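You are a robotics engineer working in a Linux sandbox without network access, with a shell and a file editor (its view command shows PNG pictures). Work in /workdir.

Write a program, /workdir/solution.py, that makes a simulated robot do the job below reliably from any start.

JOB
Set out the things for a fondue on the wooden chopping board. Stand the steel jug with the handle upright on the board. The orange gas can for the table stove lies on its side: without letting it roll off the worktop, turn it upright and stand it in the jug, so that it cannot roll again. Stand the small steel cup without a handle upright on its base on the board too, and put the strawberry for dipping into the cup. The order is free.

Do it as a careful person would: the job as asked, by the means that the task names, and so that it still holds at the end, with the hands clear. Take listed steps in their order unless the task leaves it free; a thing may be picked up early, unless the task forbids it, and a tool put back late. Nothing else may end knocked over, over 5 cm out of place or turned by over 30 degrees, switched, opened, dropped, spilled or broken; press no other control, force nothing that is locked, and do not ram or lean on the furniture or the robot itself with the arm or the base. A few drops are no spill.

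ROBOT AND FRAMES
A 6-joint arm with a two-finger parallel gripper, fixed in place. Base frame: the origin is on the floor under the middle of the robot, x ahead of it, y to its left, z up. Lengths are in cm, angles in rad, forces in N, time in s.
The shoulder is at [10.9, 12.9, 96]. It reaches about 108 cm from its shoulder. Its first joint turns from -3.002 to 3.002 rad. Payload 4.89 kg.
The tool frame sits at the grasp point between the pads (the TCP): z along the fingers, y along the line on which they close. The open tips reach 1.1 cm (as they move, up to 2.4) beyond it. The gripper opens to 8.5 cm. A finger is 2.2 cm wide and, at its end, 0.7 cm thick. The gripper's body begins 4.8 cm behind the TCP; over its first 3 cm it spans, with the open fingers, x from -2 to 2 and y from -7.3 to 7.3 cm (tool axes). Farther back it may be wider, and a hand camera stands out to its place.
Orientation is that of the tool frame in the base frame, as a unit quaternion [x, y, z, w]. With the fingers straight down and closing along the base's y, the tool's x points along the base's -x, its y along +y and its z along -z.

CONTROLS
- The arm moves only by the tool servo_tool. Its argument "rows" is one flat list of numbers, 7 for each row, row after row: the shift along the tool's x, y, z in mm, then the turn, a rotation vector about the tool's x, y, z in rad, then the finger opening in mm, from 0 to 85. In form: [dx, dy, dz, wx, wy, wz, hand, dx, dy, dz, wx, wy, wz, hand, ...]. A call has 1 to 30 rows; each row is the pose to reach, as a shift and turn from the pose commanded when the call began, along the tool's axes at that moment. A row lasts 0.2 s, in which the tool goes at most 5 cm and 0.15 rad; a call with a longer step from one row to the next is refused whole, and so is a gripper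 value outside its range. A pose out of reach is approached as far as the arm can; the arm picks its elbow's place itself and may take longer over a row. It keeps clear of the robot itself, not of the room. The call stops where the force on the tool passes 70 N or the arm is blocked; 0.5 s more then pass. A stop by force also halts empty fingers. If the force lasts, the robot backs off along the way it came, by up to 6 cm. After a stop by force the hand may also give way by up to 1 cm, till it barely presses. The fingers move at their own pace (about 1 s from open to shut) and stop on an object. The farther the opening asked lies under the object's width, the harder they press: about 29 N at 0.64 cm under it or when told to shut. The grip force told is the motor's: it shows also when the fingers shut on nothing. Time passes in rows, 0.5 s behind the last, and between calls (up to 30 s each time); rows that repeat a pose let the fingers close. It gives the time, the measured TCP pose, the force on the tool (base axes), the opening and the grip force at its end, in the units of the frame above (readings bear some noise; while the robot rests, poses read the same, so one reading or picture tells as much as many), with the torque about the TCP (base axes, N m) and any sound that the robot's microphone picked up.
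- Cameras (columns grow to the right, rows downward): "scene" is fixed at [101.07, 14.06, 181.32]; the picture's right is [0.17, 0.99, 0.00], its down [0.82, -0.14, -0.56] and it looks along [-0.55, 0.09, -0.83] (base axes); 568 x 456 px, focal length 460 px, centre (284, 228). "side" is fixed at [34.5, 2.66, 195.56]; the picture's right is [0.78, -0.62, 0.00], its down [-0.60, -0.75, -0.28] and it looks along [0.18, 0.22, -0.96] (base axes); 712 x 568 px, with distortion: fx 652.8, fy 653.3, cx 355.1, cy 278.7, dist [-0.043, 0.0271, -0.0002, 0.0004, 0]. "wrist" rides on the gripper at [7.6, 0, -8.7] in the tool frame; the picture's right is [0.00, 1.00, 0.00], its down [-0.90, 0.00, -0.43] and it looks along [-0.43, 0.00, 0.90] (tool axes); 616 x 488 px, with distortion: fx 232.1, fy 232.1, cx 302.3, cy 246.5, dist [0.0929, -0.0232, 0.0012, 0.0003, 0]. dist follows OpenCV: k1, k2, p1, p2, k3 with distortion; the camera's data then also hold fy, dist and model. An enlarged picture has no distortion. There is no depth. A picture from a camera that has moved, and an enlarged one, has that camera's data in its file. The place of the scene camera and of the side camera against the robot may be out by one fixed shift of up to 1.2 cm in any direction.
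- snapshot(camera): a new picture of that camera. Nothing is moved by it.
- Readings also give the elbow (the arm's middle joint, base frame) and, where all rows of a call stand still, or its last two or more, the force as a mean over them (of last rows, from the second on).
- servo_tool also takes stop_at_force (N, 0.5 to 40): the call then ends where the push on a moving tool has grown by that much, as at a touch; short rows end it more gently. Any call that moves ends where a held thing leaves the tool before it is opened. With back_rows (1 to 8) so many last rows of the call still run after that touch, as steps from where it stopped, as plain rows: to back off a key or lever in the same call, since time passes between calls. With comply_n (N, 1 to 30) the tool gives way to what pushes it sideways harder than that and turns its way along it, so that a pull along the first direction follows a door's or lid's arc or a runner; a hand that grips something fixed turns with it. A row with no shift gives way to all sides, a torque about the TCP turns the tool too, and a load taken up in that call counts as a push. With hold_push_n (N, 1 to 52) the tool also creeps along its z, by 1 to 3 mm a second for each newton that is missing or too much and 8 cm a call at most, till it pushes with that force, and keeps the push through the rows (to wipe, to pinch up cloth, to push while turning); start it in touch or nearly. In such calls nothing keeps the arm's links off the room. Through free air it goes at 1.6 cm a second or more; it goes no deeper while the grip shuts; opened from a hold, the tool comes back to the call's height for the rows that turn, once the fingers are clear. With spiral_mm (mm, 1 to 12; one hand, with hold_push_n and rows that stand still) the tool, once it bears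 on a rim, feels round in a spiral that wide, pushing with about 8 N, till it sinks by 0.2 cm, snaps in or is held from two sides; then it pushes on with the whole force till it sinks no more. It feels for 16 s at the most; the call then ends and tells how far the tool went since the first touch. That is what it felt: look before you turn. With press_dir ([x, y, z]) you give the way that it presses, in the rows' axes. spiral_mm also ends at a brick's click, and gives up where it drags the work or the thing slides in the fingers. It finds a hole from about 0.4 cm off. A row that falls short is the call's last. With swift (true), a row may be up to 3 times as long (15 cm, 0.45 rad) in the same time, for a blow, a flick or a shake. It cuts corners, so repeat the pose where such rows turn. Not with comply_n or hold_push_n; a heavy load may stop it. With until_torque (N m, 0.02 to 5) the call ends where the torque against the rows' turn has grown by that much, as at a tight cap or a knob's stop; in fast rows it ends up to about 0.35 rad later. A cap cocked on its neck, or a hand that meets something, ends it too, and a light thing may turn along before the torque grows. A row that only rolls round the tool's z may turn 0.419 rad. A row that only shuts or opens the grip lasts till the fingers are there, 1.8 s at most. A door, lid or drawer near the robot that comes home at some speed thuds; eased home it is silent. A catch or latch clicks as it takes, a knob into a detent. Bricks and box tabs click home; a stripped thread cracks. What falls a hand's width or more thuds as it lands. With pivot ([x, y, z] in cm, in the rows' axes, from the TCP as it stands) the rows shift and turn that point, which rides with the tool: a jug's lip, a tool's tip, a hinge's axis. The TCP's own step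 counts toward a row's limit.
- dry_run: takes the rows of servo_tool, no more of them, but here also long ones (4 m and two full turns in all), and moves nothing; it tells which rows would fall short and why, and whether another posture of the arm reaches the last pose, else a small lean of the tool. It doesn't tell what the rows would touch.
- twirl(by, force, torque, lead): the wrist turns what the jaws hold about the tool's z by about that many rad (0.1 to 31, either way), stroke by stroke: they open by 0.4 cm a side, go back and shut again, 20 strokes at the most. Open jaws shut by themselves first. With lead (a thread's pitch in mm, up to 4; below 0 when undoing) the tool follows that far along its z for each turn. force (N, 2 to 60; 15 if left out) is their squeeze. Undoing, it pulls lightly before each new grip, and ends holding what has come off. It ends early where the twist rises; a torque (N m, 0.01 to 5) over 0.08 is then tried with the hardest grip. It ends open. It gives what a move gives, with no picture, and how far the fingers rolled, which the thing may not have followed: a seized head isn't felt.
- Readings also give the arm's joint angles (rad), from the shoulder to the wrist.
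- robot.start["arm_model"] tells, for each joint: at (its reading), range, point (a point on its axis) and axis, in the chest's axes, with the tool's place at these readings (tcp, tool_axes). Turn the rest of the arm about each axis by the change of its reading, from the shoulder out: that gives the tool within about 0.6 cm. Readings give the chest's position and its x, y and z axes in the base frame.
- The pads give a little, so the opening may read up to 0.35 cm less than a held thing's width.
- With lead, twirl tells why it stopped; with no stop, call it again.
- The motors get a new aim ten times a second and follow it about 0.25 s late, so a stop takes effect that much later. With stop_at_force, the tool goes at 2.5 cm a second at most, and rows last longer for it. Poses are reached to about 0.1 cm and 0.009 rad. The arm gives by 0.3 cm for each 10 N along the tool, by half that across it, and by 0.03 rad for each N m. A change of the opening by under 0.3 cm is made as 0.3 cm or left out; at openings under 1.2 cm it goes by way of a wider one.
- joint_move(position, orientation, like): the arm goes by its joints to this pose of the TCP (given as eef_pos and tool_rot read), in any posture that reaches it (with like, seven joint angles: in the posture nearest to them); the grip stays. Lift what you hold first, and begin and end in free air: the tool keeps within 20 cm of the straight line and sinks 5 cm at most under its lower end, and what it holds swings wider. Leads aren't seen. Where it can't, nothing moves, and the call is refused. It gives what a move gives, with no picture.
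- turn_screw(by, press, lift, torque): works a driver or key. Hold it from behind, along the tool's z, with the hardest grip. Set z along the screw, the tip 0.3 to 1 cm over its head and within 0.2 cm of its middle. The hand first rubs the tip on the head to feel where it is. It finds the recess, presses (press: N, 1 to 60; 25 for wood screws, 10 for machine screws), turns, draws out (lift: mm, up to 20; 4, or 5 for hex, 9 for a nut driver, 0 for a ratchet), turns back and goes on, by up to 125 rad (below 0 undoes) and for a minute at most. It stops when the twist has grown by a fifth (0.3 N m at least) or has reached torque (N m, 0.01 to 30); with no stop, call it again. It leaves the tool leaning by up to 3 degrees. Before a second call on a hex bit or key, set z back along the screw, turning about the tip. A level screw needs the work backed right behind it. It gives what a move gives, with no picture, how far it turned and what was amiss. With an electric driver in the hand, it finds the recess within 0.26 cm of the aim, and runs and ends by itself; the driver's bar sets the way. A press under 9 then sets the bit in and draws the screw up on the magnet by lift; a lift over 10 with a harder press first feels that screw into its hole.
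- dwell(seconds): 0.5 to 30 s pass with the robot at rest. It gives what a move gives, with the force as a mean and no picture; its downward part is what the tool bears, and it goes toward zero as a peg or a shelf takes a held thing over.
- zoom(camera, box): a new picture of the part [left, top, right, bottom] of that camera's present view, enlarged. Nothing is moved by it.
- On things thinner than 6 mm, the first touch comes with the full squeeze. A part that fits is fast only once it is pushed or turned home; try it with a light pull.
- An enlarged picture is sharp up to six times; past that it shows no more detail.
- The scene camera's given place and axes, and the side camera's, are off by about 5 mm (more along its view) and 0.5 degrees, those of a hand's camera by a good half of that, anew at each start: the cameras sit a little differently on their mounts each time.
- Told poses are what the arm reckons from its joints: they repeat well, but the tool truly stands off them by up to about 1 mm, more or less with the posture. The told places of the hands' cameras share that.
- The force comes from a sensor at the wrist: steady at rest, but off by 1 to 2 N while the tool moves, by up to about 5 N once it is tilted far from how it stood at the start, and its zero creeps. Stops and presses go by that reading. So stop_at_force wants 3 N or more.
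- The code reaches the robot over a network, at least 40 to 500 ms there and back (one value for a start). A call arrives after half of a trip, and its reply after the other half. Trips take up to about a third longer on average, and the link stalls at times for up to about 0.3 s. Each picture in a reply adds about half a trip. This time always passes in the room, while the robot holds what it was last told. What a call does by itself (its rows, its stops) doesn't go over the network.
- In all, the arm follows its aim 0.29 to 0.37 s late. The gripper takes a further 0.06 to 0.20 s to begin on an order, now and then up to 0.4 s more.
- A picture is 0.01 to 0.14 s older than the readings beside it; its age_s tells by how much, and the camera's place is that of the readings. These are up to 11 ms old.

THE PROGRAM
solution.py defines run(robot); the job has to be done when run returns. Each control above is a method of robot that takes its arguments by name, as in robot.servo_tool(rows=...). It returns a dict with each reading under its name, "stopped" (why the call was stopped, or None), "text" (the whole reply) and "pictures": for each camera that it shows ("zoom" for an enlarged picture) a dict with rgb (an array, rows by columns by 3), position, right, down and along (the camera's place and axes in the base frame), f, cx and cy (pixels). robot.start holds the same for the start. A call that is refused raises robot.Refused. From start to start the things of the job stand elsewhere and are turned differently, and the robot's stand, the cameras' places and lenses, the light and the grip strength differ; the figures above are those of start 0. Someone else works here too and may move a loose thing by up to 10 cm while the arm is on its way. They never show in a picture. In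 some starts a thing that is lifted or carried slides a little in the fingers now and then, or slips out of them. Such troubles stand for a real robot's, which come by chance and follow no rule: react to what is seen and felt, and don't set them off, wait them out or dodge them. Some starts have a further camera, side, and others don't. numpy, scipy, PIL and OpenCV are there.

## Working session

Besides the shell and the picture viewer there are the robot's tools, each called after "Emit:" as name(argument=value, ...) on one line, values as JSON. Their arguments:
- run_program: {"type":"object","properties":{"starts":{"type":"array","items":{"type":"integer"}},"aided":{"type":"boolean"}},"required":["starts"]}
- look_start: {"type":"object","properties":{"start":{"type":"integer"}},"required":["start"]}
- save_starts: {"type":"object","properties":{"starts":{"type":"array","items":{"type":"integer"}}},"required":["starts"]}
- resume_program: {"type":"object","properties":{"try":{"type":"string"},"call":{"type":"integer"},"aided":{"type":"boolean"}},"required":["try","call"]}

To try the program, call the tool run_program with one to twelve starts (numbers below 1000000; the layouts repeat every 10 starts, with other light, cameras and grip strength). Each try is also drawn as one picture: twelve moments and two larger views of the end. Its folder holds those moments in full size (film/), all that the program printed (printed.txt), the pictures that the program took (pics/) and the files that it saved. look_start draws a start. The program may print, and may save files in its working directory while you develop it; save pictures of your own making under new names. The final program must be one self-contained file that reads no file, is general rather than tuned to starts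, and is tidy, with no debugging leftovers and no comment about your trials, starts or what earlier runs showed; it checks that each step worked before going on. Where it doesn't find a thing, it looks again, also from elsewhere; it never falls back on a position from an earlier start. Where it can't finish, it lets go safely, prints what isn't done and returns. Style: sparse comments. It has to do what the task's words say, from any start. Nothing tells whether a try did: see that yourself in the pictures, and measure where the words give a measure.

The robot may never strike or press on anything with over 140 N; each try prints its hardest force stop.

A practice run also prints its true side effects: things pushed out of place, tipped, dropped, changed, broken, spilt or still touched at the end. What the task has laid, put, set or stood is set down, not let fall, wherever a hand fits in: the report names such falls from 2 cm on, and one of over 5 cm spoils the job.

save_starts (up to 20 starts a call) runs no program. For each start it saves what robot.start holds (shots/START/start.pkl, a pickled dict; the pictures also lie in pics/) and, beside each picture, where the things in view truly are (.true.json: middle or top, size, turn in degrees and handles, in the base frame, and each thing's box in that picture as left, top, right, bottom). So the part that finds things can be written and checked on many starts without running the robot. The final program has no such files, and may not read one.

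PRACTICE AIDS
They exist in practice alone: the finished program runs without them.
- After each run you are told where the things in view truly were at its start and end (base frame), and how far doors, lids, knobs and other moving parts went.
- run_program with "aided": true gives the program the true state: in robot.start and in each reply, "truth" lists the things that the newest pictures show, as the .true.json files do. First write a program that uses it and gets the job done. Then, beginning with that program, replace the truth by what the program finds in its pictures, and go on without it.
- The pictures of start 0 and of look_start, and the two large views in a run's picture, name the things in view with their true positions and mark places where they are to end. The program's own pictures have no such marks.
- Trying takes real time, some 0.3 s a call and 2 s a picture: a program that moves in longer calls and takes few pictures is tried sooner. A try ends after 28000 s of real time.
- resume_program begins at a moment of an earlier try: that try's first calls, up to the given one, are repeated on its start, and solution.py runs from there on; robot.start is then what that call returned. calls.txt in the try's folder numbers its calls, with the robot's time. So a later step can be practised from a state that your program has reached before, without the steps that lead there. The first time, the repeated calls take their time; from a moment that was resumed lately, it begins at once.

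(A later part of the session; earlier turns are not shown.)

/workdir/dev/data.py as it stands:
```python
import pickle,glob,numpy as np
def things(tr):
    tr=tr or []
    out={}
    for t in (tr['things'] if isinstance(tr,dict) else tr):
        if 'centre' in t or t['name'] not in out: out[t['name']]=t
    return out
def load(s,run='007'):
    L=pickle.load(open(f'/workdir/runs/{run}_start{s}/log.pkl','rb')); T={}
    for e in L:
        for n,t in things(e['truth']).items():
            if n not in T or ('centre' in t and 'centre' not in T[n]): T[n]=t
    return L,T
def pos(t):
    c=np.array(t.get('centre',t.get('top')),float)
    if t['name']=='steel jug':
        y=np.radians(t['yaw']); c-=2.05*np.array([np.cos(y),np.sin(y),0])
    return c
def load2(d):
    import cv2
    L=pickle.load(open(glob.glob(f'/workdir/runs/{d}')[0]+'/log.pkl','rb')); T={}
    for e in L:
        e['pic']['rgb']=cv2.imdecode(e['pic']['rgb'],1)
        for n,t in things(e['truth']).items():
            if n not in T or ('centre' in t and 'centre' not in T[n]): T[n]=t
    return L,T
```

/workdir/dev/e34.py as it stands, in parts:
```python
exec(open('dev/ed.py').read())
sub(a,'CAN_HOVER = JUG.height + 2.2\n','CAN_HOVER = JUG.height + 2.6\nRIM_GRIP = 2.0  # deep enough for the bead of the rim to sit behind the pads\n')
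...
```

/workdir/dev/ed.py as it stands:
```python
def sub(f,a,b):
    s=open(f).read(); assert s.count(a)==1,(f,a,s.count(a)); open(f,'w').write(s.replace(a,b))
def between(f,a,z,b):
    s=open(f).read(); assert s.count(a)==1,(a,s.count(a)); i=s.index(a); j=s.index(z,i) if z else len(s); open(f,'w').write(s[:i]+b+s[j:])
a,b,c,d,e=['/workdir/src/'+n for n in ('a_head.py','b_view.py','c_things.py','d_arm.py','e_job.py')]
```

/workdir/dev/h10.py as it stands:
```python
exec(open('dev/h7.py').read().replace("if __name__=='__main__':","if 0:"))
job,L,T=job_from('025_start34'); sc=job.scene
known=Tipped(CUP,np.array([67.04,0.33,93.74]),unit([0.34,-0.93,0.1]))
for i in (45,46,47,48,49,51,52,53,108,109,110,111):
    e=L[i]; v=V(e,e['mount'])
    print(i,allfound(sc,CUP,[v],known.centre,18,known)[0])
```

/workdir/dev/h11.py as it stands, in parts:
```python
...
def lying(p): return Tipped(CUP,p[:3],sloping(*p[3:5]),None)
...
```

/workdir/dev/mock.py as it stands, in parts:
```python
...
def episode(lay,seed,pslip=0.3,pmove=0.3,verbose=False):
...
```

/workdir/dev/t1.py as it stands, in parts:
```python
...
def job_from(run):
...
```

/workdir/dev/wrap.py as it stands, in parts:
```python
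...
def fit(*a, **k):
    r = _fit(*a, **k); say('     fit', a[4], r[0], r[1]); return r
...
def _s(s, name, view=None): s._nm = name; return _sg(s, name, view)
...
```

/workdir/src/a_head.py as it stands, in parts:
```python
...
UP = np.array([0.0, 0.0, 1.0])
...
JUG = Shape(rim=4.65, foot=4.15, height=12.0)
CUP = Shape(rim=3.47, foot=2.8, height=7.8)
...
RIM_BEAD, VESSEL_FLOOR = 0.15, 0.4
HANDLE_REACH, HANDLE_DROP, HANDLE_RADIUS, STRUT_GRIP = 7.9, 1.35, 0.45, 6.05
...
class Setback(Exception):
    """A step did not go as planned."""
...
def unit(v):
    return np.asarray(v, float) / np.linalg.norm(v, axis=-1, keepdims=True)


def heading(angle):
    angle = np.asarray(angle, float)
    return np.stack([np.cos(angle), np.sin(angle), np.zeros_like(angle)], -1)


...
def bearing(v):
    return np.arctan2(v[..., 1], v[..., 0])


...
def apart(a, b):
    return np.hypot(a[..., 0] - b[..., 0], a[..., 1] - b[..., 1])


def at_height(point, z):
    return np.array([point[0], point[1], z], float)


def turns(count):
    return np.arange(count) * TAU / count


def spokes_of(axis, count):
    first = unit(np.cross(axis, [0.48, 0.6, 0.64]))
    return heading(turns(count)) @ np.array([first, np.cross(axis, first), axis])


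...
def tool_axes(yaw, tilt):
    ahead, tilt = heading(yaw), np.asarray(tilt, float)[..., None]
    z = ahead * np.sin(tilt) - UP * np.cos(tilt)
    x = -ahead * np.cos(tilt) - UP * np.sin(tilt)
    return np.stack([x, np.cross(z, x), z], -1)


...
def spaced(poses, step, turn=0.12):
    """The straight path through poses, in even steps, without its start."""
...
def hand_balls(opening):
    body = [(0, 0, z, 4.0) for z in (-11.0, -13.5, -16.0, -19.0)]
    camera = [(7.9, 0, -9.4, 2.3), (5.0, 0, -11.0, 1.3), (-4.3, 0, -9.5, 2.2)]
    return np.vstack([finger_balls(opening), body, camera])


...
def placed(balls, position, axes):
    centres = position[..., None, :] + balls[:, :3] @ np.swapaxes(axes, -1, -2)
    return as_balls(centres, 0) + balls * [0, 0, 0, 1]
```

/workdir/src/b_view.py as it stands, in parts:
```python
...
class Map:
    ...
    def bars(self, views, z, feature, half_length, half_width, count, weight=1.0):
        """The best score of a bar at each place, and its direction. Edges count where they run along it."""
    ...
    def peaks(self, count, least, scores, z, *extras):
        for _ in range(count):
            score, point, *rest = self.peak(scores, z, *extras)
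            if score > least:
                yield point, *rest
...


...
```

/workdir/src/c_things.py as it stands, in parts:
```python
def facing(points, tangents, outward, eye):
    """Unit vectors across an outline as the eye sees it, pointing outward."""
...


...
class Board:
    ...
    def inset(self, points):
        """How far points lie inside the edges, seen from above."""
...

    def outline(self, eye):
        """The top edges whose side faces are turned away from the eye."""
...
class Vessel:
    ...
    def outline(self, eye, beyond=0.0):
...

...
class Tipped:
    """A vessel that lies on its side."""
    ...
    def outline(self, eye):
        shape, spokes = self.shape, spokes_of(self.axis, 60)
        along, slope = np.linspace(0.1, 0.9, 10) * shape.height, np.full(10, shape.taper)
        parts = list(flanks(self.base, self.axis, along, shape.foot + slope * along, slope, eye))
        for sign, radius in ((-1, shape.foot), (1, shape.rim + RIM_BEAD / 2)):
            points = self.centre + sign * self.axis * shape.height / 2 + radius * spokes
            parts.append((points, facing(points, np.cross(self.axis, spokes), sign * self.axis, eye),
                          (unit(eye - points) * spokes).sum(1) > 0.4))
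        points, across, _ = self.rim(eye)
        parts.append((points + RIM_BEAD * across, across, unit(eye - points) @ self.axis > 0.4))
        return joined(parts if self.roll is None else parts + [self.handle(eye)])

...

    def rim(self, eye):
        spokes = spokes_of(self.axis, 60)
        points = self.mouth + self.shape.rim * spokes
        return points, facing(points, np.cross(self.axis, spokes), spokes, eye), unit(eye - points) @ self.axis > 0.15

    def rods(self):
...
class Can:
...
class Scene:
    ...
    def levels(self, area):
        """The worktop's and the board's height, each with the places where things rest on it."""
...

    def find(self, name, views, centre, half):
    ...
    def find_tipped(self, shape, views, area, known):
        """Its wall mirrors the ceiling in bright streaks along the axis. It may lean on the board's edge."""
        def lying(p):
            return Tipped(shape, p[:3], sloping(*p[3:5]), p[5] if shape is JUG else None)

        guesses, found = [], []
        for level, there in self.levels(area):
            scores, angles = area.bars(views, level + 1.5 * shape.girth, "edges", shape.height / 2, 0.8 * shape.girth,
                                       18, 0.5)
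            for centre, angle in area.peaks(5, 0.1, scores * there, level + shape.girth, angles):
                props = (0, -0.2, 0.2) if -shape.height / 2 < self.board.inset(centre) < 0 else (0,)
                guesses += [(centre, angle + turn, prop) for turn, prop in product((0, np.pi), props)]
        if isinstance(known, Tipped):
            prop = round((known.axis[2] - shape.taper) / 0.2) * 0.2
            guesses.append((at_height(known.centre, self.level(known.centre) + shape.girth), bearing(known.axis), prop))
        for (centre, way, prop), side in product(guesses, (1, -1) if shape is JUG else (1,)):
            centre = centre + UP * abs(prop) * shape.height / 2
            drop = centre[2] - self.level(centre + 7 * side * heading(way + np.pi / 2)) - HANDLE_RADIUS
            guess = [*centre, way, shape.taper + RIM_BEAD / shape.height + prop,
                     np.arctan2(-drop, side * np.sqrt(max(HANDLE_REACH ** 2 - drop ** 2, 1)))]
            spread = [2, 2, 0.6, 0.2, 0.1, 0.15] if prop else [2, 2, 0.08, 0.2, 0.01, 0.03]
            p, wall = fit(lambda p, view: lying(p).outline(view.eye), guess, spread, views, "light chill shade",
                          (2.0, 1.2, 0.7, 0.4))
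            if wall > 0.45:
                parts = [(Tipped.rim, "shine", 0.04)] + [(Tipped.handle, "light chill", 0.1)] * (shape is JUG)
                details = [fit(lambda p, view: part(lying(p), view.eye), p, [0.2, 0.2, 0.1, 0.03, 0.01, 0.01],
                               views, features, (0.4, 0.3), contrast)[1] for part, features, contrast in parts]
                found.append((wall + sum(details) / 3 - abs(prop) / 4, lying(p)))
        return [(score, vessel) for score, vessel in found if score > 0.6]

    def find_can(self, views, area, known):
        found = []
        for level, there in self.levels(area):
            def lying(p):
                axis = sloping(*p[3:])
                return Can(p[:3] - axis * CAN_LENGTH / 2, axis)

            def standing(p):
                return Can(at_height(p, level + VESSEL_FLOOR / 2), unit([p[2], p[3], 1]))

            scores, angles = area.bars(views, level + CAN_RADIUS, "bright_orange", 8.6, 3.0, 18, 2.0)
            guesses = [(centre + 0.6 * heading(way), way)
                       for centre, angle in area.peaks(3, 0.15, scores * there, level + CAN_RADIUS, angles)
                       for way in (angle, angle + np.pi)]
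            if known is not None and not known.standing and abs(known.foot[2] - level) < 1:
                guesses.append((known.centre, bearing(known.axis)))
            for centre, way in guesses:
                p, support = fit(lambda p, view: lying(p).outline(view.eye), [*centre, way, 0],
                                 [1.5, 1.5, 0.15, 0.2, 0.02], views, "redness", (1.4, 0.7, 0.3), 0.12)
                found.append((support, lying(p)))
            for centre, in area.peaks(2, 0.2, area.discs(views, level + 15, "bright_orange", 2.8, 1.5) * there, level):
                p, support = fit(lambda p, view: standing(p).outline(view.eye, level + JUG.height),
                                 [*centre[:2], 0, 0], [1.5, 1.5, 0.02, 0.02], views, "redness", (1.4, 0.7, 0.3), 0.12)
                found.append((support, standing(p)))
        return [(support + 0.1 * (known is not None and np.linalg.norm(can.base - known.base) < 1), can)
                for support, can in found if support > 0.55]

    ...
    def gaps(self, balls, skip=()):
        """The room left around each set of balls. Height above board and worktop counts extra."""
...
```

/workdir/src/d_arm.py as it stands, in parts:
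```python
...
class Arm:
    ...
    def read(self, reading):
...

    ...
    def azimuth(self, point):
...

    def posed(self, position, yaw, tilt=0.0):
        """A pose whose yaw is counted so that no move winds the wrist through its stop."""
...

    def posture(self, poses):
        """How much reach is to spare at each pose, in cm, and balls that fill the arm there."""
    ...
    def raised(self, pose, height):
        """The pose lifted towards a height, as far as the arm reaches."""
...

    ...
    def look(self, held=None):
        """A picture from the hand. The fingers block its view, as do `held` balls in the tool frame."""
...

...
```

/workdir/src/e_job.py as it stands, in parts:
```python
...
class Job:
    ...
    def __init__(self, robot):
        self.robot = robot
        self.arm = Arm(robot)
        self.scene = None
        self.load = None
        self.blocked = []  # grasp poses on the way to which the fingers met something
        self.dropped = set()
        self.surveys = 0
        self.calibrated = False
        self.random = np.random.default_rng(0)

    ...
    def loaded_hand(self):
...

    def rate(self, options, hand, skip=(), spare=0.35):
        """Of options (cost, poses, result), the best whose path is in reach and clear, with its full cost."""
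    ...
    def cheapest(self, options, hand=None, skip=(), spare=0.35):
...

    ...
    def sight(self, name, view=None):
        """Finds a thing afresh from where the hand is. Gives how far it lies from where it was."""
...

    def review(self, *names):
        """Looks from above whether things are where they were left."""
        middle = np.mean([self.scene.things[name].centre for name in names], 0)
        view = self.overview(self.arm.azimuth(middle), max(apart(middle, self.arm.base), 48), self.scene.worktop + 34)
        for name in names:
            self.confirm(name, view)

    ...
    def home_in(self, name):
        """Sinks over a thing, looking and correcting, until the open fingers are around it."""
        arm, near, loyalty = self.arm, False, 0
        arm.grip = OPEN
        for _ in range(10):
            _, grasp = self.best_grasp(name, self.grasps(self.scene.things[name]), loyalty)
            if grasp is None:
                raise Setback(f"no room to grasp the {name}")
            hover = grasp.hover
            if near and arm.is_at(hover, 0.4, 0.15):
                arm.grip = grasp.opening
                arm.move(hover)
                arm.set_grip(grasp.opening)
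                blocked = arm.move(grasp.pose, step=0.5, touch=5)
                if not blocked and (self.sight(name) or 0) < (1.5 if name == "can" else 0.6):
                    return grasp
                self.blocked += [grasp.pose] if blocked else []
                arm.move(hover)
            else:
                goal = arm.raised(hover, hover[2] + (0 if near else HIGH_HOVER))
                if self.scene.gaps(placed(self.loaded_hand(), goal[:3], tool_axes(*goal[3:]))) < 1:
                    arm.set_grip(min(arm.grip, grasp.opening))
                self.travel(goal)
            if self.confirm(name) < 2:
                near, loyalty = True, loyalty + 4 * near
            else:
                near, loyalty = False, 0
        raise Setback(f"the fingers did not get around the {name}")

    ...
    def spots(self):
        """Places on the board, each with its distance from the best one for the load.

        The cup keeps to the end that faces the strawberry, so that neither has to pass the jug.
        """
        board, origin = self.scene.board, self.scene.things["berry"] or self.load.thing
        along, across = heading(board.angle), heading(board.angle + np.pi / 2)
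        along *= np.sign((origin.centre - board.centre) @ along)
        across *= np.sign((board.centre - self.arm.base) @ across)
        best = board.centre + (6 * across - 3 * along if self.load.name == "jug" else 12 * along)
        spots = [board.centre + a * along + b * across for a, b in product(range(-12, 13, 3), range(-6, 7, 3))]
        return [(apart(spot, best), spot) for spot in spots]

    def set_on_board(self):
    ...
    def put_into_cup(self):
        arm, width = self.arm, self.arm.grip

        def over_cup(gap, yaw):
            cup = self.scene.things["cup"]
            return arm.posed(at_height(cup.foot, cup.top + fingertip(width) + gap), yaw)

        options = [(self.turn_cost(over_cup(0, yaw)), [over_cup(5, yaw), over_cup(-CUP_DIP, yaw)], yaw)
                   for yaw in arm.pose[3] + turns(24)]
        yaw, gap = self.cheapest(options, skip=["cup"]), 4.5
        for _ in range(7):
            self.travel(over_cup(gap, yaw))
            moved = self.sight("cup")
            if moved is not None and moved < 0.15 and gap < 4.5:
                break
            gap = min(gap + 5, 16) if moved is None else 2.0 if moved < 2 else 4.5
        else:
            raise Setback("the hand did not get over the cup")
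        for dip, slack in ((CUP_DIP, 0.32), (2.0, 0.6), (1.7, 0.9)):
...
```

View /workdir/v/a.png

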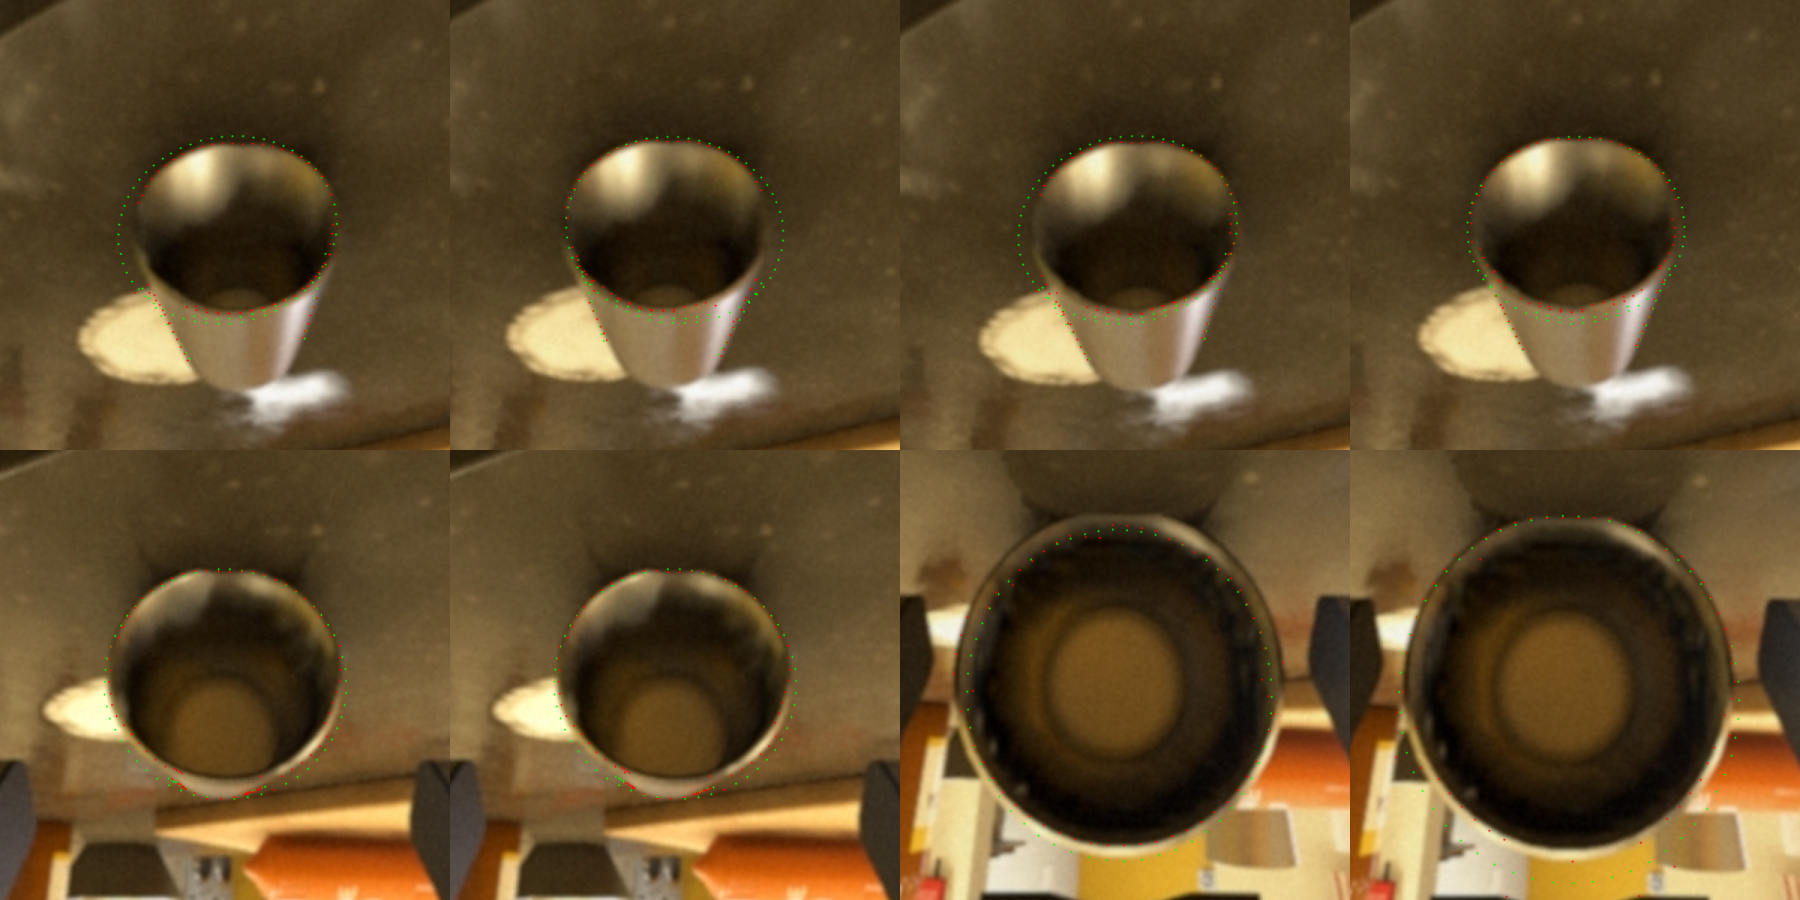

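```bash
cd /workdir; cat > /tmp/e1.py <<'E'
exec(open('dev/ed.py').read())
sub(c,'''        points, across, _ = self.rim(eye)
        parts.append((points + RIM_BEAD * across, across, unit(eye - points) @ self.axis > 0.4))
''','''        parts.append(self.rim(eye, 0.4))
''')
sub(c,'''    def rim(self, eye):
        spokes = spokes_of(self.axis, 60)
        points = self.mouth + self.shape.rim * spokes
        return points, facing(points, np.cross(self.axis, spokes), spokes, eye), unit(eye - points) @ self.axis > 0.15
''','''    def rim(self, eye, frontal=0.15):
        spokes = spokes_of(self.axis, 60)
        points = self.mouth + self.shape.rim * spokes
        across = facing(points, np.cross(self.axis, spokes), spokes, eye)
        return points, across, unit(eye - points) @ self.axis > frontal
''')
between(c,'        guesses, found = [], []\n        for level, there in self.levels(area):\n            scores, angles = area.bars(views, level + 1.5','    def find_can(','''        guesses, found = [], []
        for level, there in self.levels(area):
            scores, angles = area.bars(views, level + 1.5 * shape.girth, "edges", shape.height / 2, 0.8 * shape.girth,
                                       18, 0.5)
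            for middle, angle in area.peaks(5, 0.1, scores * there, level + shape.girth, angles):
                props = (0, -0.2, 0.2) if -shape.height / 2 < self.board.inset(middle) < 0 else (0,)
                for way, prop, side in product((angle, angle + np.pi), props, (1, -1) if shape is JUG else (1,)):
                    centre = middle + UP * abs(prop) * shape.height / 2
                    drop = centre[2] - self.level(centre + 7 * side * heading(way + np.pi / 2)) - HANDLE_RADIUS
                    roll = np.arctan2(-drop, side * np.sqrt(max(HANDLE_REACH ** 2 - drop ** 2, 1)))
                    spread = [2, 2, 0.6, 0.2, 0.1, 0.15] if prop else [2, 2, 0.08, 0.2, 0.01, 0.03]
                    guesses.append(([*centre, way, shape.taper + RIM_BEAD / shape.height + prop, roll], spread,
                                    (2.0, 1.2, 0.7, 0.4), -abs(prop) / 4))
        if isinstance(known, Tipped):
            guesses.append(([*known.centre, bearing(known.axis), np.arcsin(known.axis[2]), known.roll or 0],
                            [0.6, 0.6, 0.08, 0.06, 0.01, 0.03], (0.7, 0.4), 0.1))
        for guess, spread, reaches, bonus in guesses:
            p, wall = fit(lambda p, view: lying(p).outline(view.eye), guess, spread, views, "light chill shade", reaches)
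            if wall > 0.45:
                parts = [(Tipped.rim, "shine", 0.04)] + [(Tipped.handle, "light chill", 0.1)] * (shape is JUG)
                details = [fit(lambda p, view: part(lying(p), view.eye), p, [0.2, 0.2, 0.1, 0.03, 0.01, 0.01],
                               views, features, (0.4, 0.3), contrast)[1] for part, features, contrast in parts]
                found.append((wall + sum(details) / 3 + bonus, lying(p)))
        return [(score, vessel) for score, vessel in found if score > 0.6]

''')
E
python3 /tmp/e1.py; export OMP_NUM_THREADS=1 OPENBLAS_NUM_THREADS=1; python3 dev/h10.py & python3 dev/h7.py > /tmp/h7.txt; wait; cut -c1-150 /tmp/h7.txt
```

```text
45 ['0.99 [66.98  0.35 93.74] y-70 p0.10 rNone']
46 ['1.03 [67.03  0.42 93.74] y-70 p0.10 rNone', '0.90 [67.    0.46 93.78] y-69 p0.10 rNone']
47 ['0.79 [67.08  0.29 93.74] y-70 p0.10 rNone', '0.69 [65.49 -0.07 93.78] y-86 p0.10 rNone', '0.67 [66.76  7.95 93.78] y89 p0.10 rNone']
48 ['0.78 [67.15  0.29 93.74] y-69 p0.10 rNone', '0.66 [66.57  0.42 93.78] y110 p0.10 rNone', '0.66 [66.14 -0.15 93.78] y-70 p0.10 rNone']
49 ['1.05 [66.97  0.33 93.74] y-71 p0.10 rNone', '0.95 [66.96  0.34 93.78] y-70 p0.10 rNone']
51 ['0.71 [67.25  0.04 93.68] y-69 p0.09 rNone']
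52 ['0.80 [67.35  0.05 93.65] y-70 p0.10 rNone']
53 ['0.93 [67.09  0.18 93.74] y-70 p0.10 rNone', '0.83 [67.08  0.16 93.78] y-70 p0.10 rNone']
108 ['0.77 [67.23  0.03 93.68] y-69 p0.09 rNone']
109 ['0.85 [67.36 -0.02 93.7 ] y-70 p0.10 rNone']
110 ['0.79 [67.37 -0.07 93.7 ] y-70 p0.10 rNone']
111 ['1.03 [66.99  0.97 93.63] y-70 p0.10 rNone', '0.67 [69.2  -4.37 93.78] y117 p0.11 rNone']
022_start34 ({'name': 'steel jug', 'centre': [68.8, 31.8, 94.0], 'size': [13.7, 9.6, 12.0], 'yaw': 174.0, 'tilt': 87, 'foot_top_z': [86.1, 101.8]}, {'
['1.37 [70.51 31.66 95.01] y86 p0.06 r-0.5', '0.99 [70.53 31.65 94.98] y87 p0.06 r-2.61'] 13.3s
    1 ['1.39 [70.47 31.68 95.02] y86 p0.06 r-0.5', '1.28 [70.49 31.65 95.  ] y86 p0.05 r-0.53', '0.92 [70.42 31.66 95.01] y86 p0.05 r-2.61'] 1.9s
    2 ['1.37 [70.43 31.63 95.02] y87 p0.06 r-0.51', '1.22 [70.43 31.62 95.01] y87 p0.06 r-0.53', '0.95 [70.39 31.6  95.01] y87 p0.06 r-2.61'] 2.1s
    3 ['1.29 [70.53 31.49 95.02] y86 p0.07 r-0.5', '1.01 [70.51 31.42 95.  ] y86 p0.06 r-0.53', '0.63 [69.28 31.36 94.99] y90 p0.05 r-2.61'] 1.9s
    4 ['1.29 [70.5  31.57 95.02] y86 p0.07 r-0.49', '1.00 [70.4  31.47 95.  ] y87 p0.06 r-0.52', '0.74 [77.54 33.19 94.99] y-93 p0.05 r-2.61'] 1.6s
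    5 ['1.37 [70.51 31.69 95.02] y87 p0.06 r-0.51', '1.26 [70.47 31.69 95.01] y87 p0.05 r-0.53', '0.89 [70.5  31.68 95.01] y87 p0.05 r-2.61'] 1.5s
    6 ['1.51 [70.55 31.84 95.01] y87 p0.06 r-0.5', '1.42 [70.56 31.8  95.  ] y87 p0.05 r-0.53', '1.07 [70.57 31.8  95.  ] y87 p0.05 r-2.61'] 1.7s
    8 ['1.38 [70.7  31.74 95.01] y87 p0.06 r-0.5'] 1.4s
    9 ['1.19 [70.74 31.7  95.  ] y86 p0.06 r-0.5'] 1.9s
    10 ['1.24 [70.73 31.68 95.  ] y86 p0.06 r-0.5'] 1.9s
    11 ['1.23 [70.72 31.71 95.  ] y86 p0.06 r-0.49'] 0.7s
021_start34 ({'name': 'steel jug', 'centre': [68.8, 31.8, 94.0], 'size': [13.7, 9.6, 12.0], 'yaw': 174.0, 'tilt': 87, 'foot_top_z': [86.1, 101.8]}, {'
['1.47 [70.45 31.67 95.05] y86 p0.06 r-0.51', '1.05 [70.47 31.65 95.03] y86 p0.06 r-2.61', '0.78 [70.42 31.75 95.09] y-89 p0.05 r-2.62'] 13.0s
    11 ['1.41 [70.42 31.7  95.06] y86 p0.06 r-0.5', '1.31 [70.44 31.65 95.06] y86 p0.05 r-0.53', '0.95 [70.38 31.66 95.06] y86 p0.05 r-2.61'] 1.8s
    12 ['1.38 [70.45 31.64 95.07] y86 p0.06 r-0.51', '1.25 [70.45 31.62 95.07] y86 p0.05 r-0.54', '0.93 [70.45 31.62 95.07] y86 p0.05 r-2.61'] 2.0s
    13 ['1.23 [70.38 31.47 95.06] y86 p0.06 r-0.5', '1.05 [70.34 31.4  95.06] y86 p0.06 r-0.53', '0.62 [70.15 30.43 95.05] y-95 p0.05 r-2.6'] 2.5s
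    14 ['1.32 [70.46 31.58 95.07] y86 p0.07 r-0.49', '1.17 [70.4  31.54 95.07] y87 p0.06 r-0.51', '0.75 [70.5  31.52 95.07] y87 p0.06 r-2.61'] 1.2s
    15 ['1.34 [70.46 31.7  95.05] y86 p0.06 r-0.51', '1.21 [70.41 31.69 95.06] y86 p0.05 r-0.53', '0.87 [70.44 31.69 95.06] y86 p0.05 r-2.61'] 1.4s
    16 ['1.17 [70.5  31.68 95.05] y86 p0.06 r-0.51'] 1.5s
021_start45 ({'name': 'steel cup', 'centre': [66.8, -3.7, 93.6], 'size': [7.2, 7.2, 7.8], 'yaw': -16.0, 'tilt': 86, 'foot_top_z': [88.6, 98.5]}, {'nam
['0.93 [66.89 -3.7  93.63] y-97 p0.10 rNone'] 4.8s
    26 [] 0.3s
    27 ['1.02 [66.82 -3.69 93.63] y-98 p0.10 rNone', '0.90 [66.82 -3.69 93.62] y-98 p0.11 rNone'] 0.7s
    28 ['0.99 [66.87 -3.7  93.64] y-97 p0.10 rNone', '0.89 [66.87 -3.69 93.63] y-97 p0.10 rNone'] 0.6s
    29 ['1.10 [66.92 -3.73 93.64] y-97 p0.10 rNone', '1.00 [66.92 -3.73 93.63] y-97 p0.10 rNone'] 0.7s
    30 [] 0.7s
    31 [] 0.1s
```

```bash
cd /workdir; cat > /tmp/e1.py <<'E'
exec(open('dev/ed.py').read())
sub(c,'''        parts.append(self.rim(eye, 0.4))
''','''        points, across, _ = self.rim(eye)
        parts.append((points + RIM_BEAD / 2 * across, across, unit(eye - points) @ self.axis > 0.4))
''')
sub(c,'def rim(self, eye, frontal=0.15):','def rim(self, eye):')
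sub(c,'@ self.axis > frontal','@ self.axis > 0.15')
sub(e,'''                if not blocked and (self.sight(name) or 0) < (1.5 if name == "can" else 0.6):''','''                if not blocked and not self.has_shifted(name):''')
sub(e,'''    def review(self, *names):''','''    def has_shifted(self, name):
        """A last look from between the fingers, from where a lying thing's place along its axis is vague."""
        known = self.scene.things[name]
        found = self.scene.find(name, [self.arm.look()], known.centre, 13) or known
        return apart(found.centre, known.centre) > (1.5 if isinstance(known, (Can, Tipped)) else 0.6)

    def review(self, *names):''')
sub(e,'''        spots = [board.centre + a * along + b * across for a, b in product(range(-12, 13, 3), range(-6, 7, 3))]
        return [(apart(spot, best), spot) for spot in spots]
''','''        for a, b in product(range(-12, 13, 3), range(-6, 7, 3)):
            spot = board.centre + a * along + b * across
            above = np.array([self.arm.posed(spot + z * UP, self.arm.azimuth(spot)) for z in (7, 15)])
            yield apart(spot, best) + 60 * (self.arm.posture(above)[0].min() < 2), spot
''')
E
python3 /tmp/e1.py; cat > dev/h12.py <<'E'
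exec(open('dev/t1.py').read())
job,L,T=job_from('025_start34'); arm=job.arm; b=job.scene.board
for bb in range(6,-7,-3):
    row=[]
    for a in range(-12,13,3):
        spot=b.centre+a*heading(b.angle)+bb*heading(b.angle+np.pi/2)
        above=np.array([arm.posed(spot+z*UP,arm.azimuth(spot)) for z in (7,15,25)])
        row.append('(%2.0f,%2.0f)%5.1f'%(spot[0],spot[1],arm.posture(above)[0][:2].min()))
    print(' '.join(row))
job.scene.things.update(jug=Vessel(JUG,np.array([34.2,42.5,93.07]),np.roll(np.eye(120)[0],48)),can=Can(np.array([34.07,27.63,96.29]),unit([0.97,0.26,0])),cup=Vessel(CUP,np.array([22.07,36.59,93.05])))
cup=job.scene.things['cup']
for yaw in turns(12):
    ps=np.array([arm.posed(at_height(cup.foot,cup.top+2.35+g),yaw) for g in (5,-2.85)])
    r,links=arm.posture(ps); balls=placed(hand_balls(2.8),ps[:,:3],tool_axes(ps[:,3],ps[:,4]))
    print(round(yaw,2),r,job.scene.gaps(balls,['cup']),job.scene.gaps(links,['cup']))
E
python3 dev/h12.py; python3 dev/h10.py
```

```text
(40,25)  5.2 (37,26)  4.3 (35,28)  3.4 (32,30)  2.4 (30,31)  1.5 (27,33)  0.7 (25,35)  0.1 (22,36) -0.3 (20,38) -0.5
(41,27)  5.9 (39,29)  5.2 (36,31)  4.4 (34,32)  3.7 (31,34)  3.1 (29,36)  2.5 (26,37)  2.1 (24,39)  1.9 (21,40)  2.0
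(43,30)  6.8 (41,32)  6.3 (38,33)  5.7 (36,35)  5.2 (33,36)  4.8 (30,38)  4.4 (28,40)  4.2 (25,41)  4.2 (23,43)  4.4
(45,32)  8.0 (42,34)  7.6 (40,36)  7.2 (37,37)  6.9 (35,39)  6.6 (32,41)  6.4 (30,42)  6.4 (27,44)  6.5 (25,45)  6.8
(46,35)  9.3 (44,37)  9.1 (41,38)  8.8 (39,40)  8.6 (36,41)  8.5 (34,43)  8.5 (31,45)  8.6 (29,46)  8.8 (26,48)  9.3
0.0 [-0.21  1.19] [6.99 4.72] [18.63 11.64]
0.52 [-0.21  1.19] [7.62 4.3 ] [18.63 11.64]
1.05 [-0.21  1.19] [6.8  5.02] [18.63 11.64]
1.57 [-0.21  1.19] [6.42 3.37] [18.63 11.64]
2.09 [-0.21  1.19] [6.33 2.57] [18.63 11.64]
2.62 [-0.21  1.19] [6.47 3.91] [18.63 11.64]
3.14 [-0.21  1.19] [6.99 2.99] [18.63 11.64]
3.67 [-1.99 -1.99] [7.62 2.45] [18.63 11.64]
4.19 [-3.2 -3.2] [6.8 3.5] [18.63 11.64]
4.71 [-0.21  1.19] [6.42 3.37] [18.63 11.64]
5.24 [-0.21  1.19] [6.33 2.57] [18.63 11.64]
5.76 [-0.21  1.19] [6.47 3.91] [18.63 11.64]
45 ['0.99 [66.98  0.35 93.74] y-70 p0.10 rNone']
46 ['1.03 [67.03  0.42 93.74] y-70 p0.10 rNone', '0.90 [67.    0.46 93.78] y-69 p0.10 rNone', '0.60 [67.18  0.09 93.78] y123 p0.10 rNone']
47 ['0.79 [67.08  0.29 93.74] y-70 p0.10 rNone', '0.69 [65.49 -0.07 93.78] y-86 p0.10 rNone', '0.67 [66.76  7.95 93.78] y89 p0.10 rNone']
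48 ['0.78 [67.15  0.29 93.74] y-69 p0.10 rNone', '0.66 [66.57  0.42 93.78] y110 p0.10 rNone', '0.66 [66.14 -0.15 93.78] y-70 p0.10 rNone']
49 ['1.05 [66.97  0.33 93.74] y-71 p0.10 rNone', '0.95 [66.96  0.34 93.78] y-70 p0.10 rNone', '0.63 [67.16 -0.03 93.79] y119 p0.10 rNone']
51 ['0.69 [67.2   0.13 93.7 ] y-70 p0.10 rNone']
52 ['0.96 [67.27  0.09 93.75] y-69 p0.10 rNone']
53 ['0.93 [67.09  0.18 93.74] y-70 p0.10 rNone', '0.83 [67.08  0.16 93.78] y-70 p0.10 rNone']
108 ['0.76 [67.19  0.13 93.7 ] y-69 p0.10 rNone']
109 ['0.94 [67.26  0.08 93.74] y-69 p0.10 rNone']
110 ['0.90 [67.28  0.05 93.72] y-69 p0.10 rNone']
111 ['0.93 [67.2   0.55 93.52] y-70 p0.09 rNone', '0.67 [69.2  -4.37 93.78] y117 p0.11 rNone']
```

```bash
cd /workdir; cat > /tmp/e1.py <<'E'
exec(open('dev/ed.py').read())
s=open(e).read().replace('self.dropped','self.redo'); open(e,'w').write(s)
sub(e,'        self.redo = set()\n','        self.redo = set()  # things that have to be set down again, even if they seem to be in place\n')
sub(e,'''        yaw, gap = self.cheapest(options, skip=["cup"]), 4.5
''','''        yaw, gap = self.rate(options, self.loaded_hand(), ["cup"])[1], 4.5
        if yaw is None:
            self.redo.add("cup")
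            raise Setback("the cup stands where the hand does not fit over it")
''')
E
python3 /tmp/e1.py; export OMP_NUM_THREADS=1 OPENBLAS_NUM_THREADS=1; nproc; timeout 550 python3 dev/mock.py 0 100 0.4
```

```text
1
14 True 133 6s jug x2; slip jug -> [76. 20. 95.]; can x3; slip can -> [55. 51. 94.]; no clear way for the hand@place_can/travel; cup x2; slip cup -> [62. 17. 94.]; berry
26 False 128 3s jug; can; cup x2; slip cup -> [97.  7. 94.]; slip cup -> [96.  5. 94.]; no room to grasp the cup@place_vessel/home_in/home_in x6
31 True 126 7s jug; can x3; no clear way for the hand@place_can/travel x2; cup x2; slip cup -> [71.  2. 94.]; berry
35 False 159 8s jug; can x2; slip can -> [43. 33. 96.]; can(move) x2; cup; slip cup -> [45. 40. 96.]; no room to grasp the cup@place_vessel/home_in/home_in x7
50 False 143 3s jug x2; slip jug -> [73. 38. 95.]; slip jug -> [68. 39. 95.]; cup x2; slip cup -> [63. 14. 94.]; berry; no room to grasp the jug@place_vessel/home_in/home_in x6
60 True 114 11s jug x2; slip jug -> [74. 24. 95.]; no room to grasp the jug@place_vessel/home_in/home_in; cup; berry; jug(move); slip jug -> [76. 24. 95.]; can(move); slip can -> [31. 49. 96.]; can
67 False 131 8s jug; can(move); slip can -> [47. 59. 94.]; no room to grasp the can@place_can/home_in/home_in x7; cup; berry
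77 False 119 3s jug; slip jug -> [59. 35. 97.]; no room to grasp the jug@place_vessel/home_in/home_in x7; cup; berry
80 True 100 5s jug; can(move); can; cup x2; slip cup -> [70. 10. 94.]; out of reach [ 43.6  25.2 101.1   0.1   1. ]; out of reach [ 41.3  24.9 102.7   0.1   1. ]; the arm fell short of a pose@place_vessel/set_on_board/let_go/move; berry
81 False 171 9s jug x3; slip jug -> [57. 24. 97.]; slip jug -> [52. 24. 97.]; cup; berry x2; slip berry -> [81.  9. 92.]; no room to grasp the can@place_can/home_in/home_in x8
88 False 124 9s jug; no room to grasp the can@place_can/home_in/home_in x8; cup; berry
98 True 133 9s jug x2; slip jug -> [43. 37. 97.]; can x3; no clear way for the hand@place_can/travel x2; cup x2; slip cup -> [74. 19. 94.]; berry
ok 93 of 100
```

```bash
cd /workdir; cat dev/m2.py; export OMP_NUM_THREADS=1 OPENBLAS_NUM_THREADS=1; python3 dev/m2.py 0.4 88 81 67 50 77 35
```

```text
__name__='x'; exec(open('dev/mock.py').read())
def plan(sc,k=6,base=None):
    im=np.full((600,600,3),40,np.uint8); P=lambda p:(int((p[0]-5)*k),int((85-p[1])*k))
    bd=sc.board; cs=[bd.centre+a*22.5*heading(bd.angle)+b*15*heading(bd.angle+np.pi/2) for a,b in((1,1),(1,-1),(-1,-1),(-1,1))]
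    cv2.fillPoly(im,[np.array([P(c) for c in cs])],(60,120,160))
    def rod(r,col):
        s,ax,l,g=r
        if abs(ax[2])>0.9: cv2.circle(im,P(s),int(g*k),col,1)
        else:
            n=unit(np.cross(ax,UP))*g; cv2.polylines(im,[np.array([P(q) for q in(s+n,s+n+ax*l,s-n+ax*l,s-n)])],True,col,1); cv2.circle(im,P(s+ax*l),3,col,-1)
    for r in sc.clutter: rod(r,(200,200,200))
    for n,t in sc.things.items():
        for r in t.rods()+(t.handle_rods() if n=='jug' else []): rod(r,dict(jug=(0,255,0),can=(0,140,255),cup=(255,255,0),berry=(0,0,255))[n])
    return im
ims=[]
for k in map(int,sys.argv[2:]):
    ok,calls,log,job=episode(k%10,k,float(sys.argv[1])); print(k,log); ims.append(plan(job.scene))
sheet(ims,'v/a.png',3,500,500)
88 ['jug', 'no room to grasp the can@place_can/home_in/home_in', 'no room to grasp the can@place_can/home_in/home_in', 'cup', 'berry', 'no room to grasp the can@place_can/home_in/home_in', 'no room to grasp the can@place_can/home_in/home_in', 'no room to grasp the can@place_can/home_in/home_in', 'no room to grasp the can@place_can/home_in/home_in', 'no room to grasp the can@place_can/home_in/home_in', 'no room to grasp the can@place_can/home_in/home_in']
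81 ['jug', 'slip jug -> [57. 24. 97.]', 'jug', 'slip jug -> [52. 24. 97.]', 'cup', 'berry', 'slip berry -> [81.  9. 92.]', 'berry', 'jug', 'no room to grasp the can@place_can/home_in/home_in', 'no room to grasp the can@place_can/home_in/home_in', 'no room to grasp the can@place_can/home_in/home_in', 'no room to grasp the can@place_can/home_in/home_in', 'no room to grasp the can@place_can/home_in/home_in', 'no room to grasp the can@place_can/home_in/home_in', 'no room to grasp the can@place_can/home_in/home_in', 'no room to grasp the can@place_can/home_in/home_in']
67 ['jug', 'can(move)', 'slip can -> [47. 59. 94.]', 'no room to grasp the can@place_can/home_in/home_in', 'cup', 'berry', 'no room to grasp the can@place_can/home_in/home_in', 'no room to grasp the can@place_can/home_in/home_in', 'no room to grasp the can@place_can/home_in/home_in', 'no room to grasp the can@place_can/home_in/home_in', 'no room to grasp the can@place_can/home_in/home_in', 'no room to grasp the can@place_can/home_in/home_in']
50 ['jug', 'slip jug -> [73. 38. 95.]', 'jug', 'slip jug -> [68. 39. 95.]', 'cup', 'slip cup -> [63. 14. 94.]', 'cup', 'berry', 'no room to grasp the jug@place_vessel/home_in/home_in', 'no room to grasp the jug@place_vessel/home_in/home_in', 'no room to grasp the jug@place_vessel/home_in/home_in', 'no room to grasp the jug@place_vessel/home_in/home_in', 'no room to grasp the jug@place_vessel/home_in/home_in', 'no room to grasp the jug@place_vessel/home_in/home_in']
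77 ['jug', 'slip jug -> [59. 35. 97.]', 'no room to grasp the jug@place_vessel/home_in/home_in', 'cup', 'berry', 'no room to grasp the jug@place_vessel/home_in/home_in', 'no room to grasp the jug@place_vessel/home_in/home_in', 'no room to grasp the jug@place_vessel/home_in/home_in', 'no room to grasp the jug@place_vessel/home_in/home_in', 'no room to grasp the jug@place_vessel/home_in/home_in', 'no room to grasp the jug@place_vessel/home_in/home_in']
35 ['jug', 'can', 'slip can -> [43. 33. 96.]', 'can(move)', 'cup', 'slip cup -> [45. 40. 96.]', 'no room to grasp the cup@place_vessel/home_in/home_in', 'can(move)', 'can', 'no room to grasp the cup@place_vessel/home_in/home_in', 'no room to grasp the cup@place_vessel/home_in/home_in', 'no room to grasp the cup@place_vessel/home_in/home_in', 'no room to grasp the cup@place_vessel/home_in/home_in', 'no room to grasp the cup@place_vessel/home_in/home_in', 'no room to grasp the cup@place_vessel/home_in/home_in']
```

View /workdir/v/a.png

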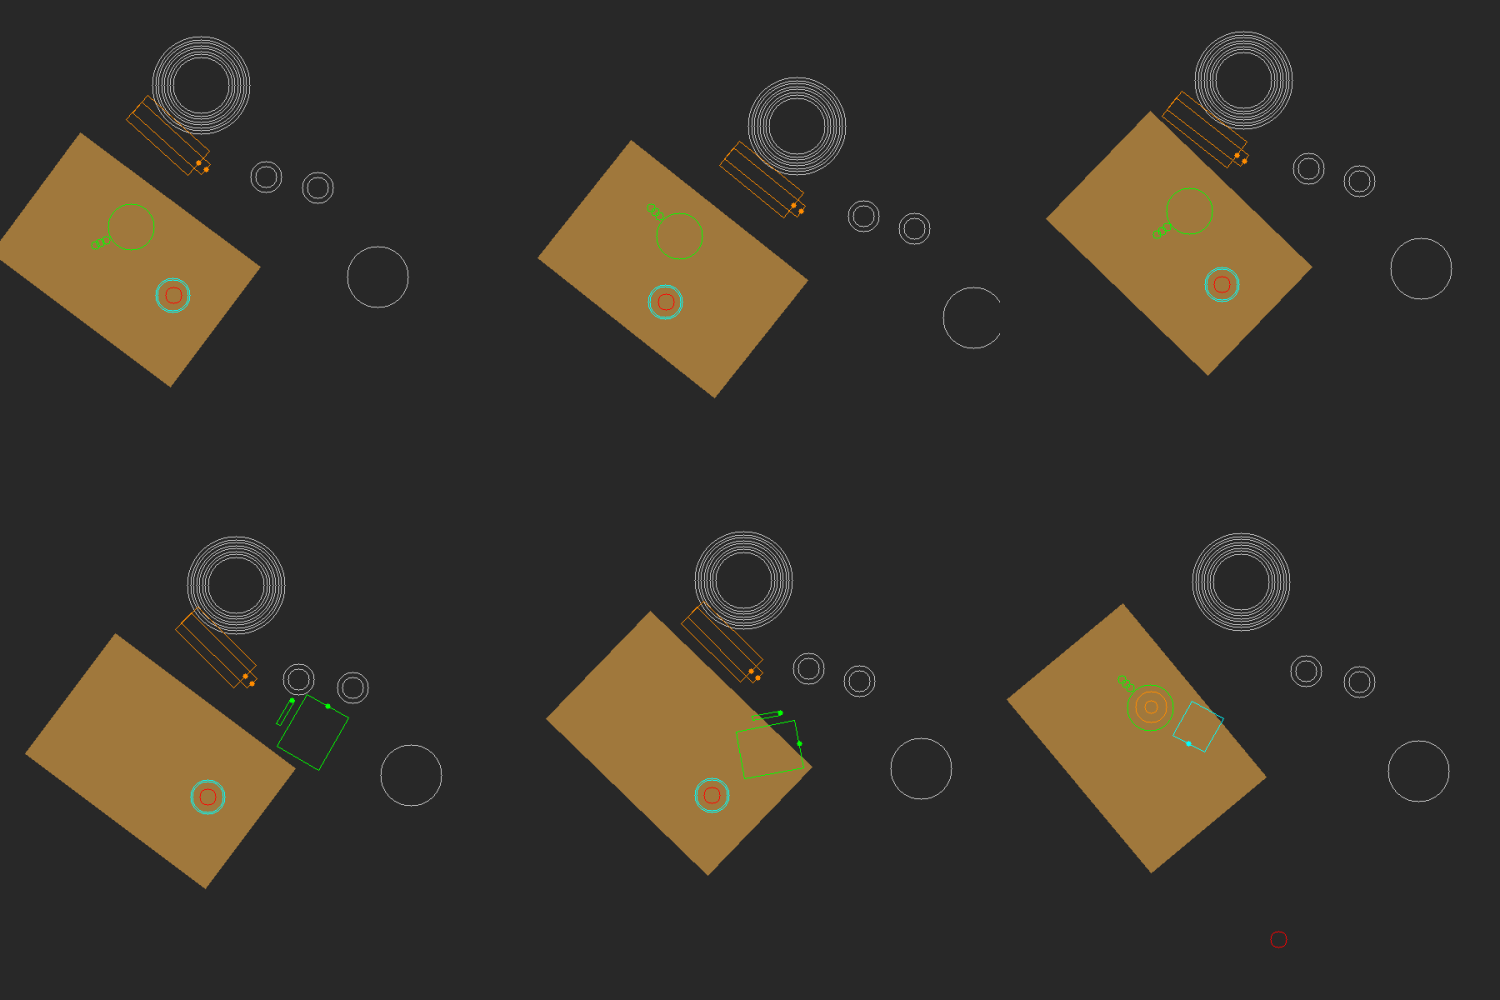

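```bash
cd /workdir; cat > dev/m4.py <<'E'
__name__='x'; exec(open('dev/mock.py').read())
import sys as _s
_r=Job.route
def route(s,goal):
    try: return _r(s,goal)
    except Setback:
        st=s.arm.pose; P=np.array([st,goal]); r,links=s.arm.posture(P); balls=placed(s.loaded_hand(),P[:,:3],tool_axes(P[:,3],P[:,4]))
        _s.stdout.write('ROUTE %s -> %s reach %s gaps %s links %s  up %s %s\n'%(st,goal,r,s.scene.gaps(balls),s.scene.gaps(links),s.arm.raised(st,140)[2].round(1),s.arm.raised(goal,140)[2].round(1)))
        pth=spaced([st,goal],2.0,0.2); r,links=s.arm.posture(pth); _s.stdout.write('   straight reach %s gaps %s\n'%(r.round(1),s.scene.gaps(placed(s.loaded_hand(),pth[:,:3],tool_axes(pth[:,3],pth[:,4]))).round(1)))
        raise
Job.route=route
for k in (14,31,98):
    ok,calls,log,job=episode(k%10,k,0.4); print(k,log)
E
python3 dev/m4.py
```

```text
ROUTE [ 37.69  32.38 121.84   1.02   1.22] -> [ 33.7   43.07 121.84   2.33   1.22] reach [2.27 2.1 ] gaps [4.54 3.  ] links [25.92 21.89]  up 140.0 140.0
   straight reach [ 0.8 -0.2 -0.5 -0.3  0.2  1.   2.1] gaps [3.5 3.  3.  3.  3.  3.  3. ]
14 ['jug', 'slip jug -> [76. 20. 95.]', 'jug', 'can', 'slip can -> [55. 51. 94.]', 'can', 'no clear way for the hand@place_can/travel', 'cup', 'slip cup -> [62. 17. 94.]', 'cup', 'berry', 'can']
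ROUTE [ 43.09  26.52 121.62   0.85   1.22] -> [ 40.97  37.72 121.62   2.16   1.22] reach [2.58 2.12] gaps [4.54 3.  ] links [26.87 21.89]  up 140.0 140.0
   straight reach [ 0.8 -0.2 -0.5 -0.3  0.2  1.   2.1] gaps [3.5 3.  3.  3.  3.  3.  3. ]
ROUTE [ 43.1   26.46 121.62   0.85   1.22] -> [ 40.98  37.67 121.62   2.16   1.22] reach [2.57 2.13] gaps [4.54 3.  ] links [26.87 21.89]  up 140.0 140.0
   straight reach [ 0.8 -0.2 -0.5 -0.3  0.2  1.   2.1] gaps [3.5 3.  3.  3.  3.  3.  3. ]
31 ['jug', 'can', 'no clear way for the hand@place_can/travel', 'can', 'no clear way for the hand@place_can/travel', 'cup', 'slip cup -> [71.  2. 94.]', 'cup', 'berry', 'can']
ROUTE [ 35.45  50.18 121.66  -1.04   1.12] -> [ 31.2   39.6  121.66   2.1    1.12] reach [1.33 1.73] gaps [4.58 3.  ] links [23.3  23.09]  up 126.5 140.0
   straight reach [-0.5 -1.8 -2.5 -2.3 -1.2  1.3  3.6  0.9 -0.9 -1.   0.4  2.2  1.5  0.5  0.7  1.7] gaps [4.  3.7 3.3 3.1 3.  3.  3.  3.  3.  3.  3.  3.  3.  3.  3.  3. ]
ROUTE [ 35.44  50.17 121.66  -1.04   1.12] -> [ 31.19  39.59 121.66   2.1    1.12] reach [1.33 1.73] gaps [4.58 3.  ] links [23.3  23.09]  up 126.5 140.0
   straight reach [-0.5 -1.8 -2.5 -2.3 -1.2  1.3  3.6  0.9 -0.9 -1.   0.4  2.2  1.5  0.5  0.7  1.7] gaps [4.  3.7 3.3 3.1 3.  3.  3.  3.  3.  3.  3.  3.  3.  3.  3.  3. ]
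98 ['jug', 'slip jug -> [43. 37. 97.]', 'jug', 'can', 'no clear way for the hand@place_can/travel', 'can', 'no clear way for the hand@place_can/travel', 'cup', 'slip cup -> [74. 19. 94.]', 'cup', 'berry', 'can']
```

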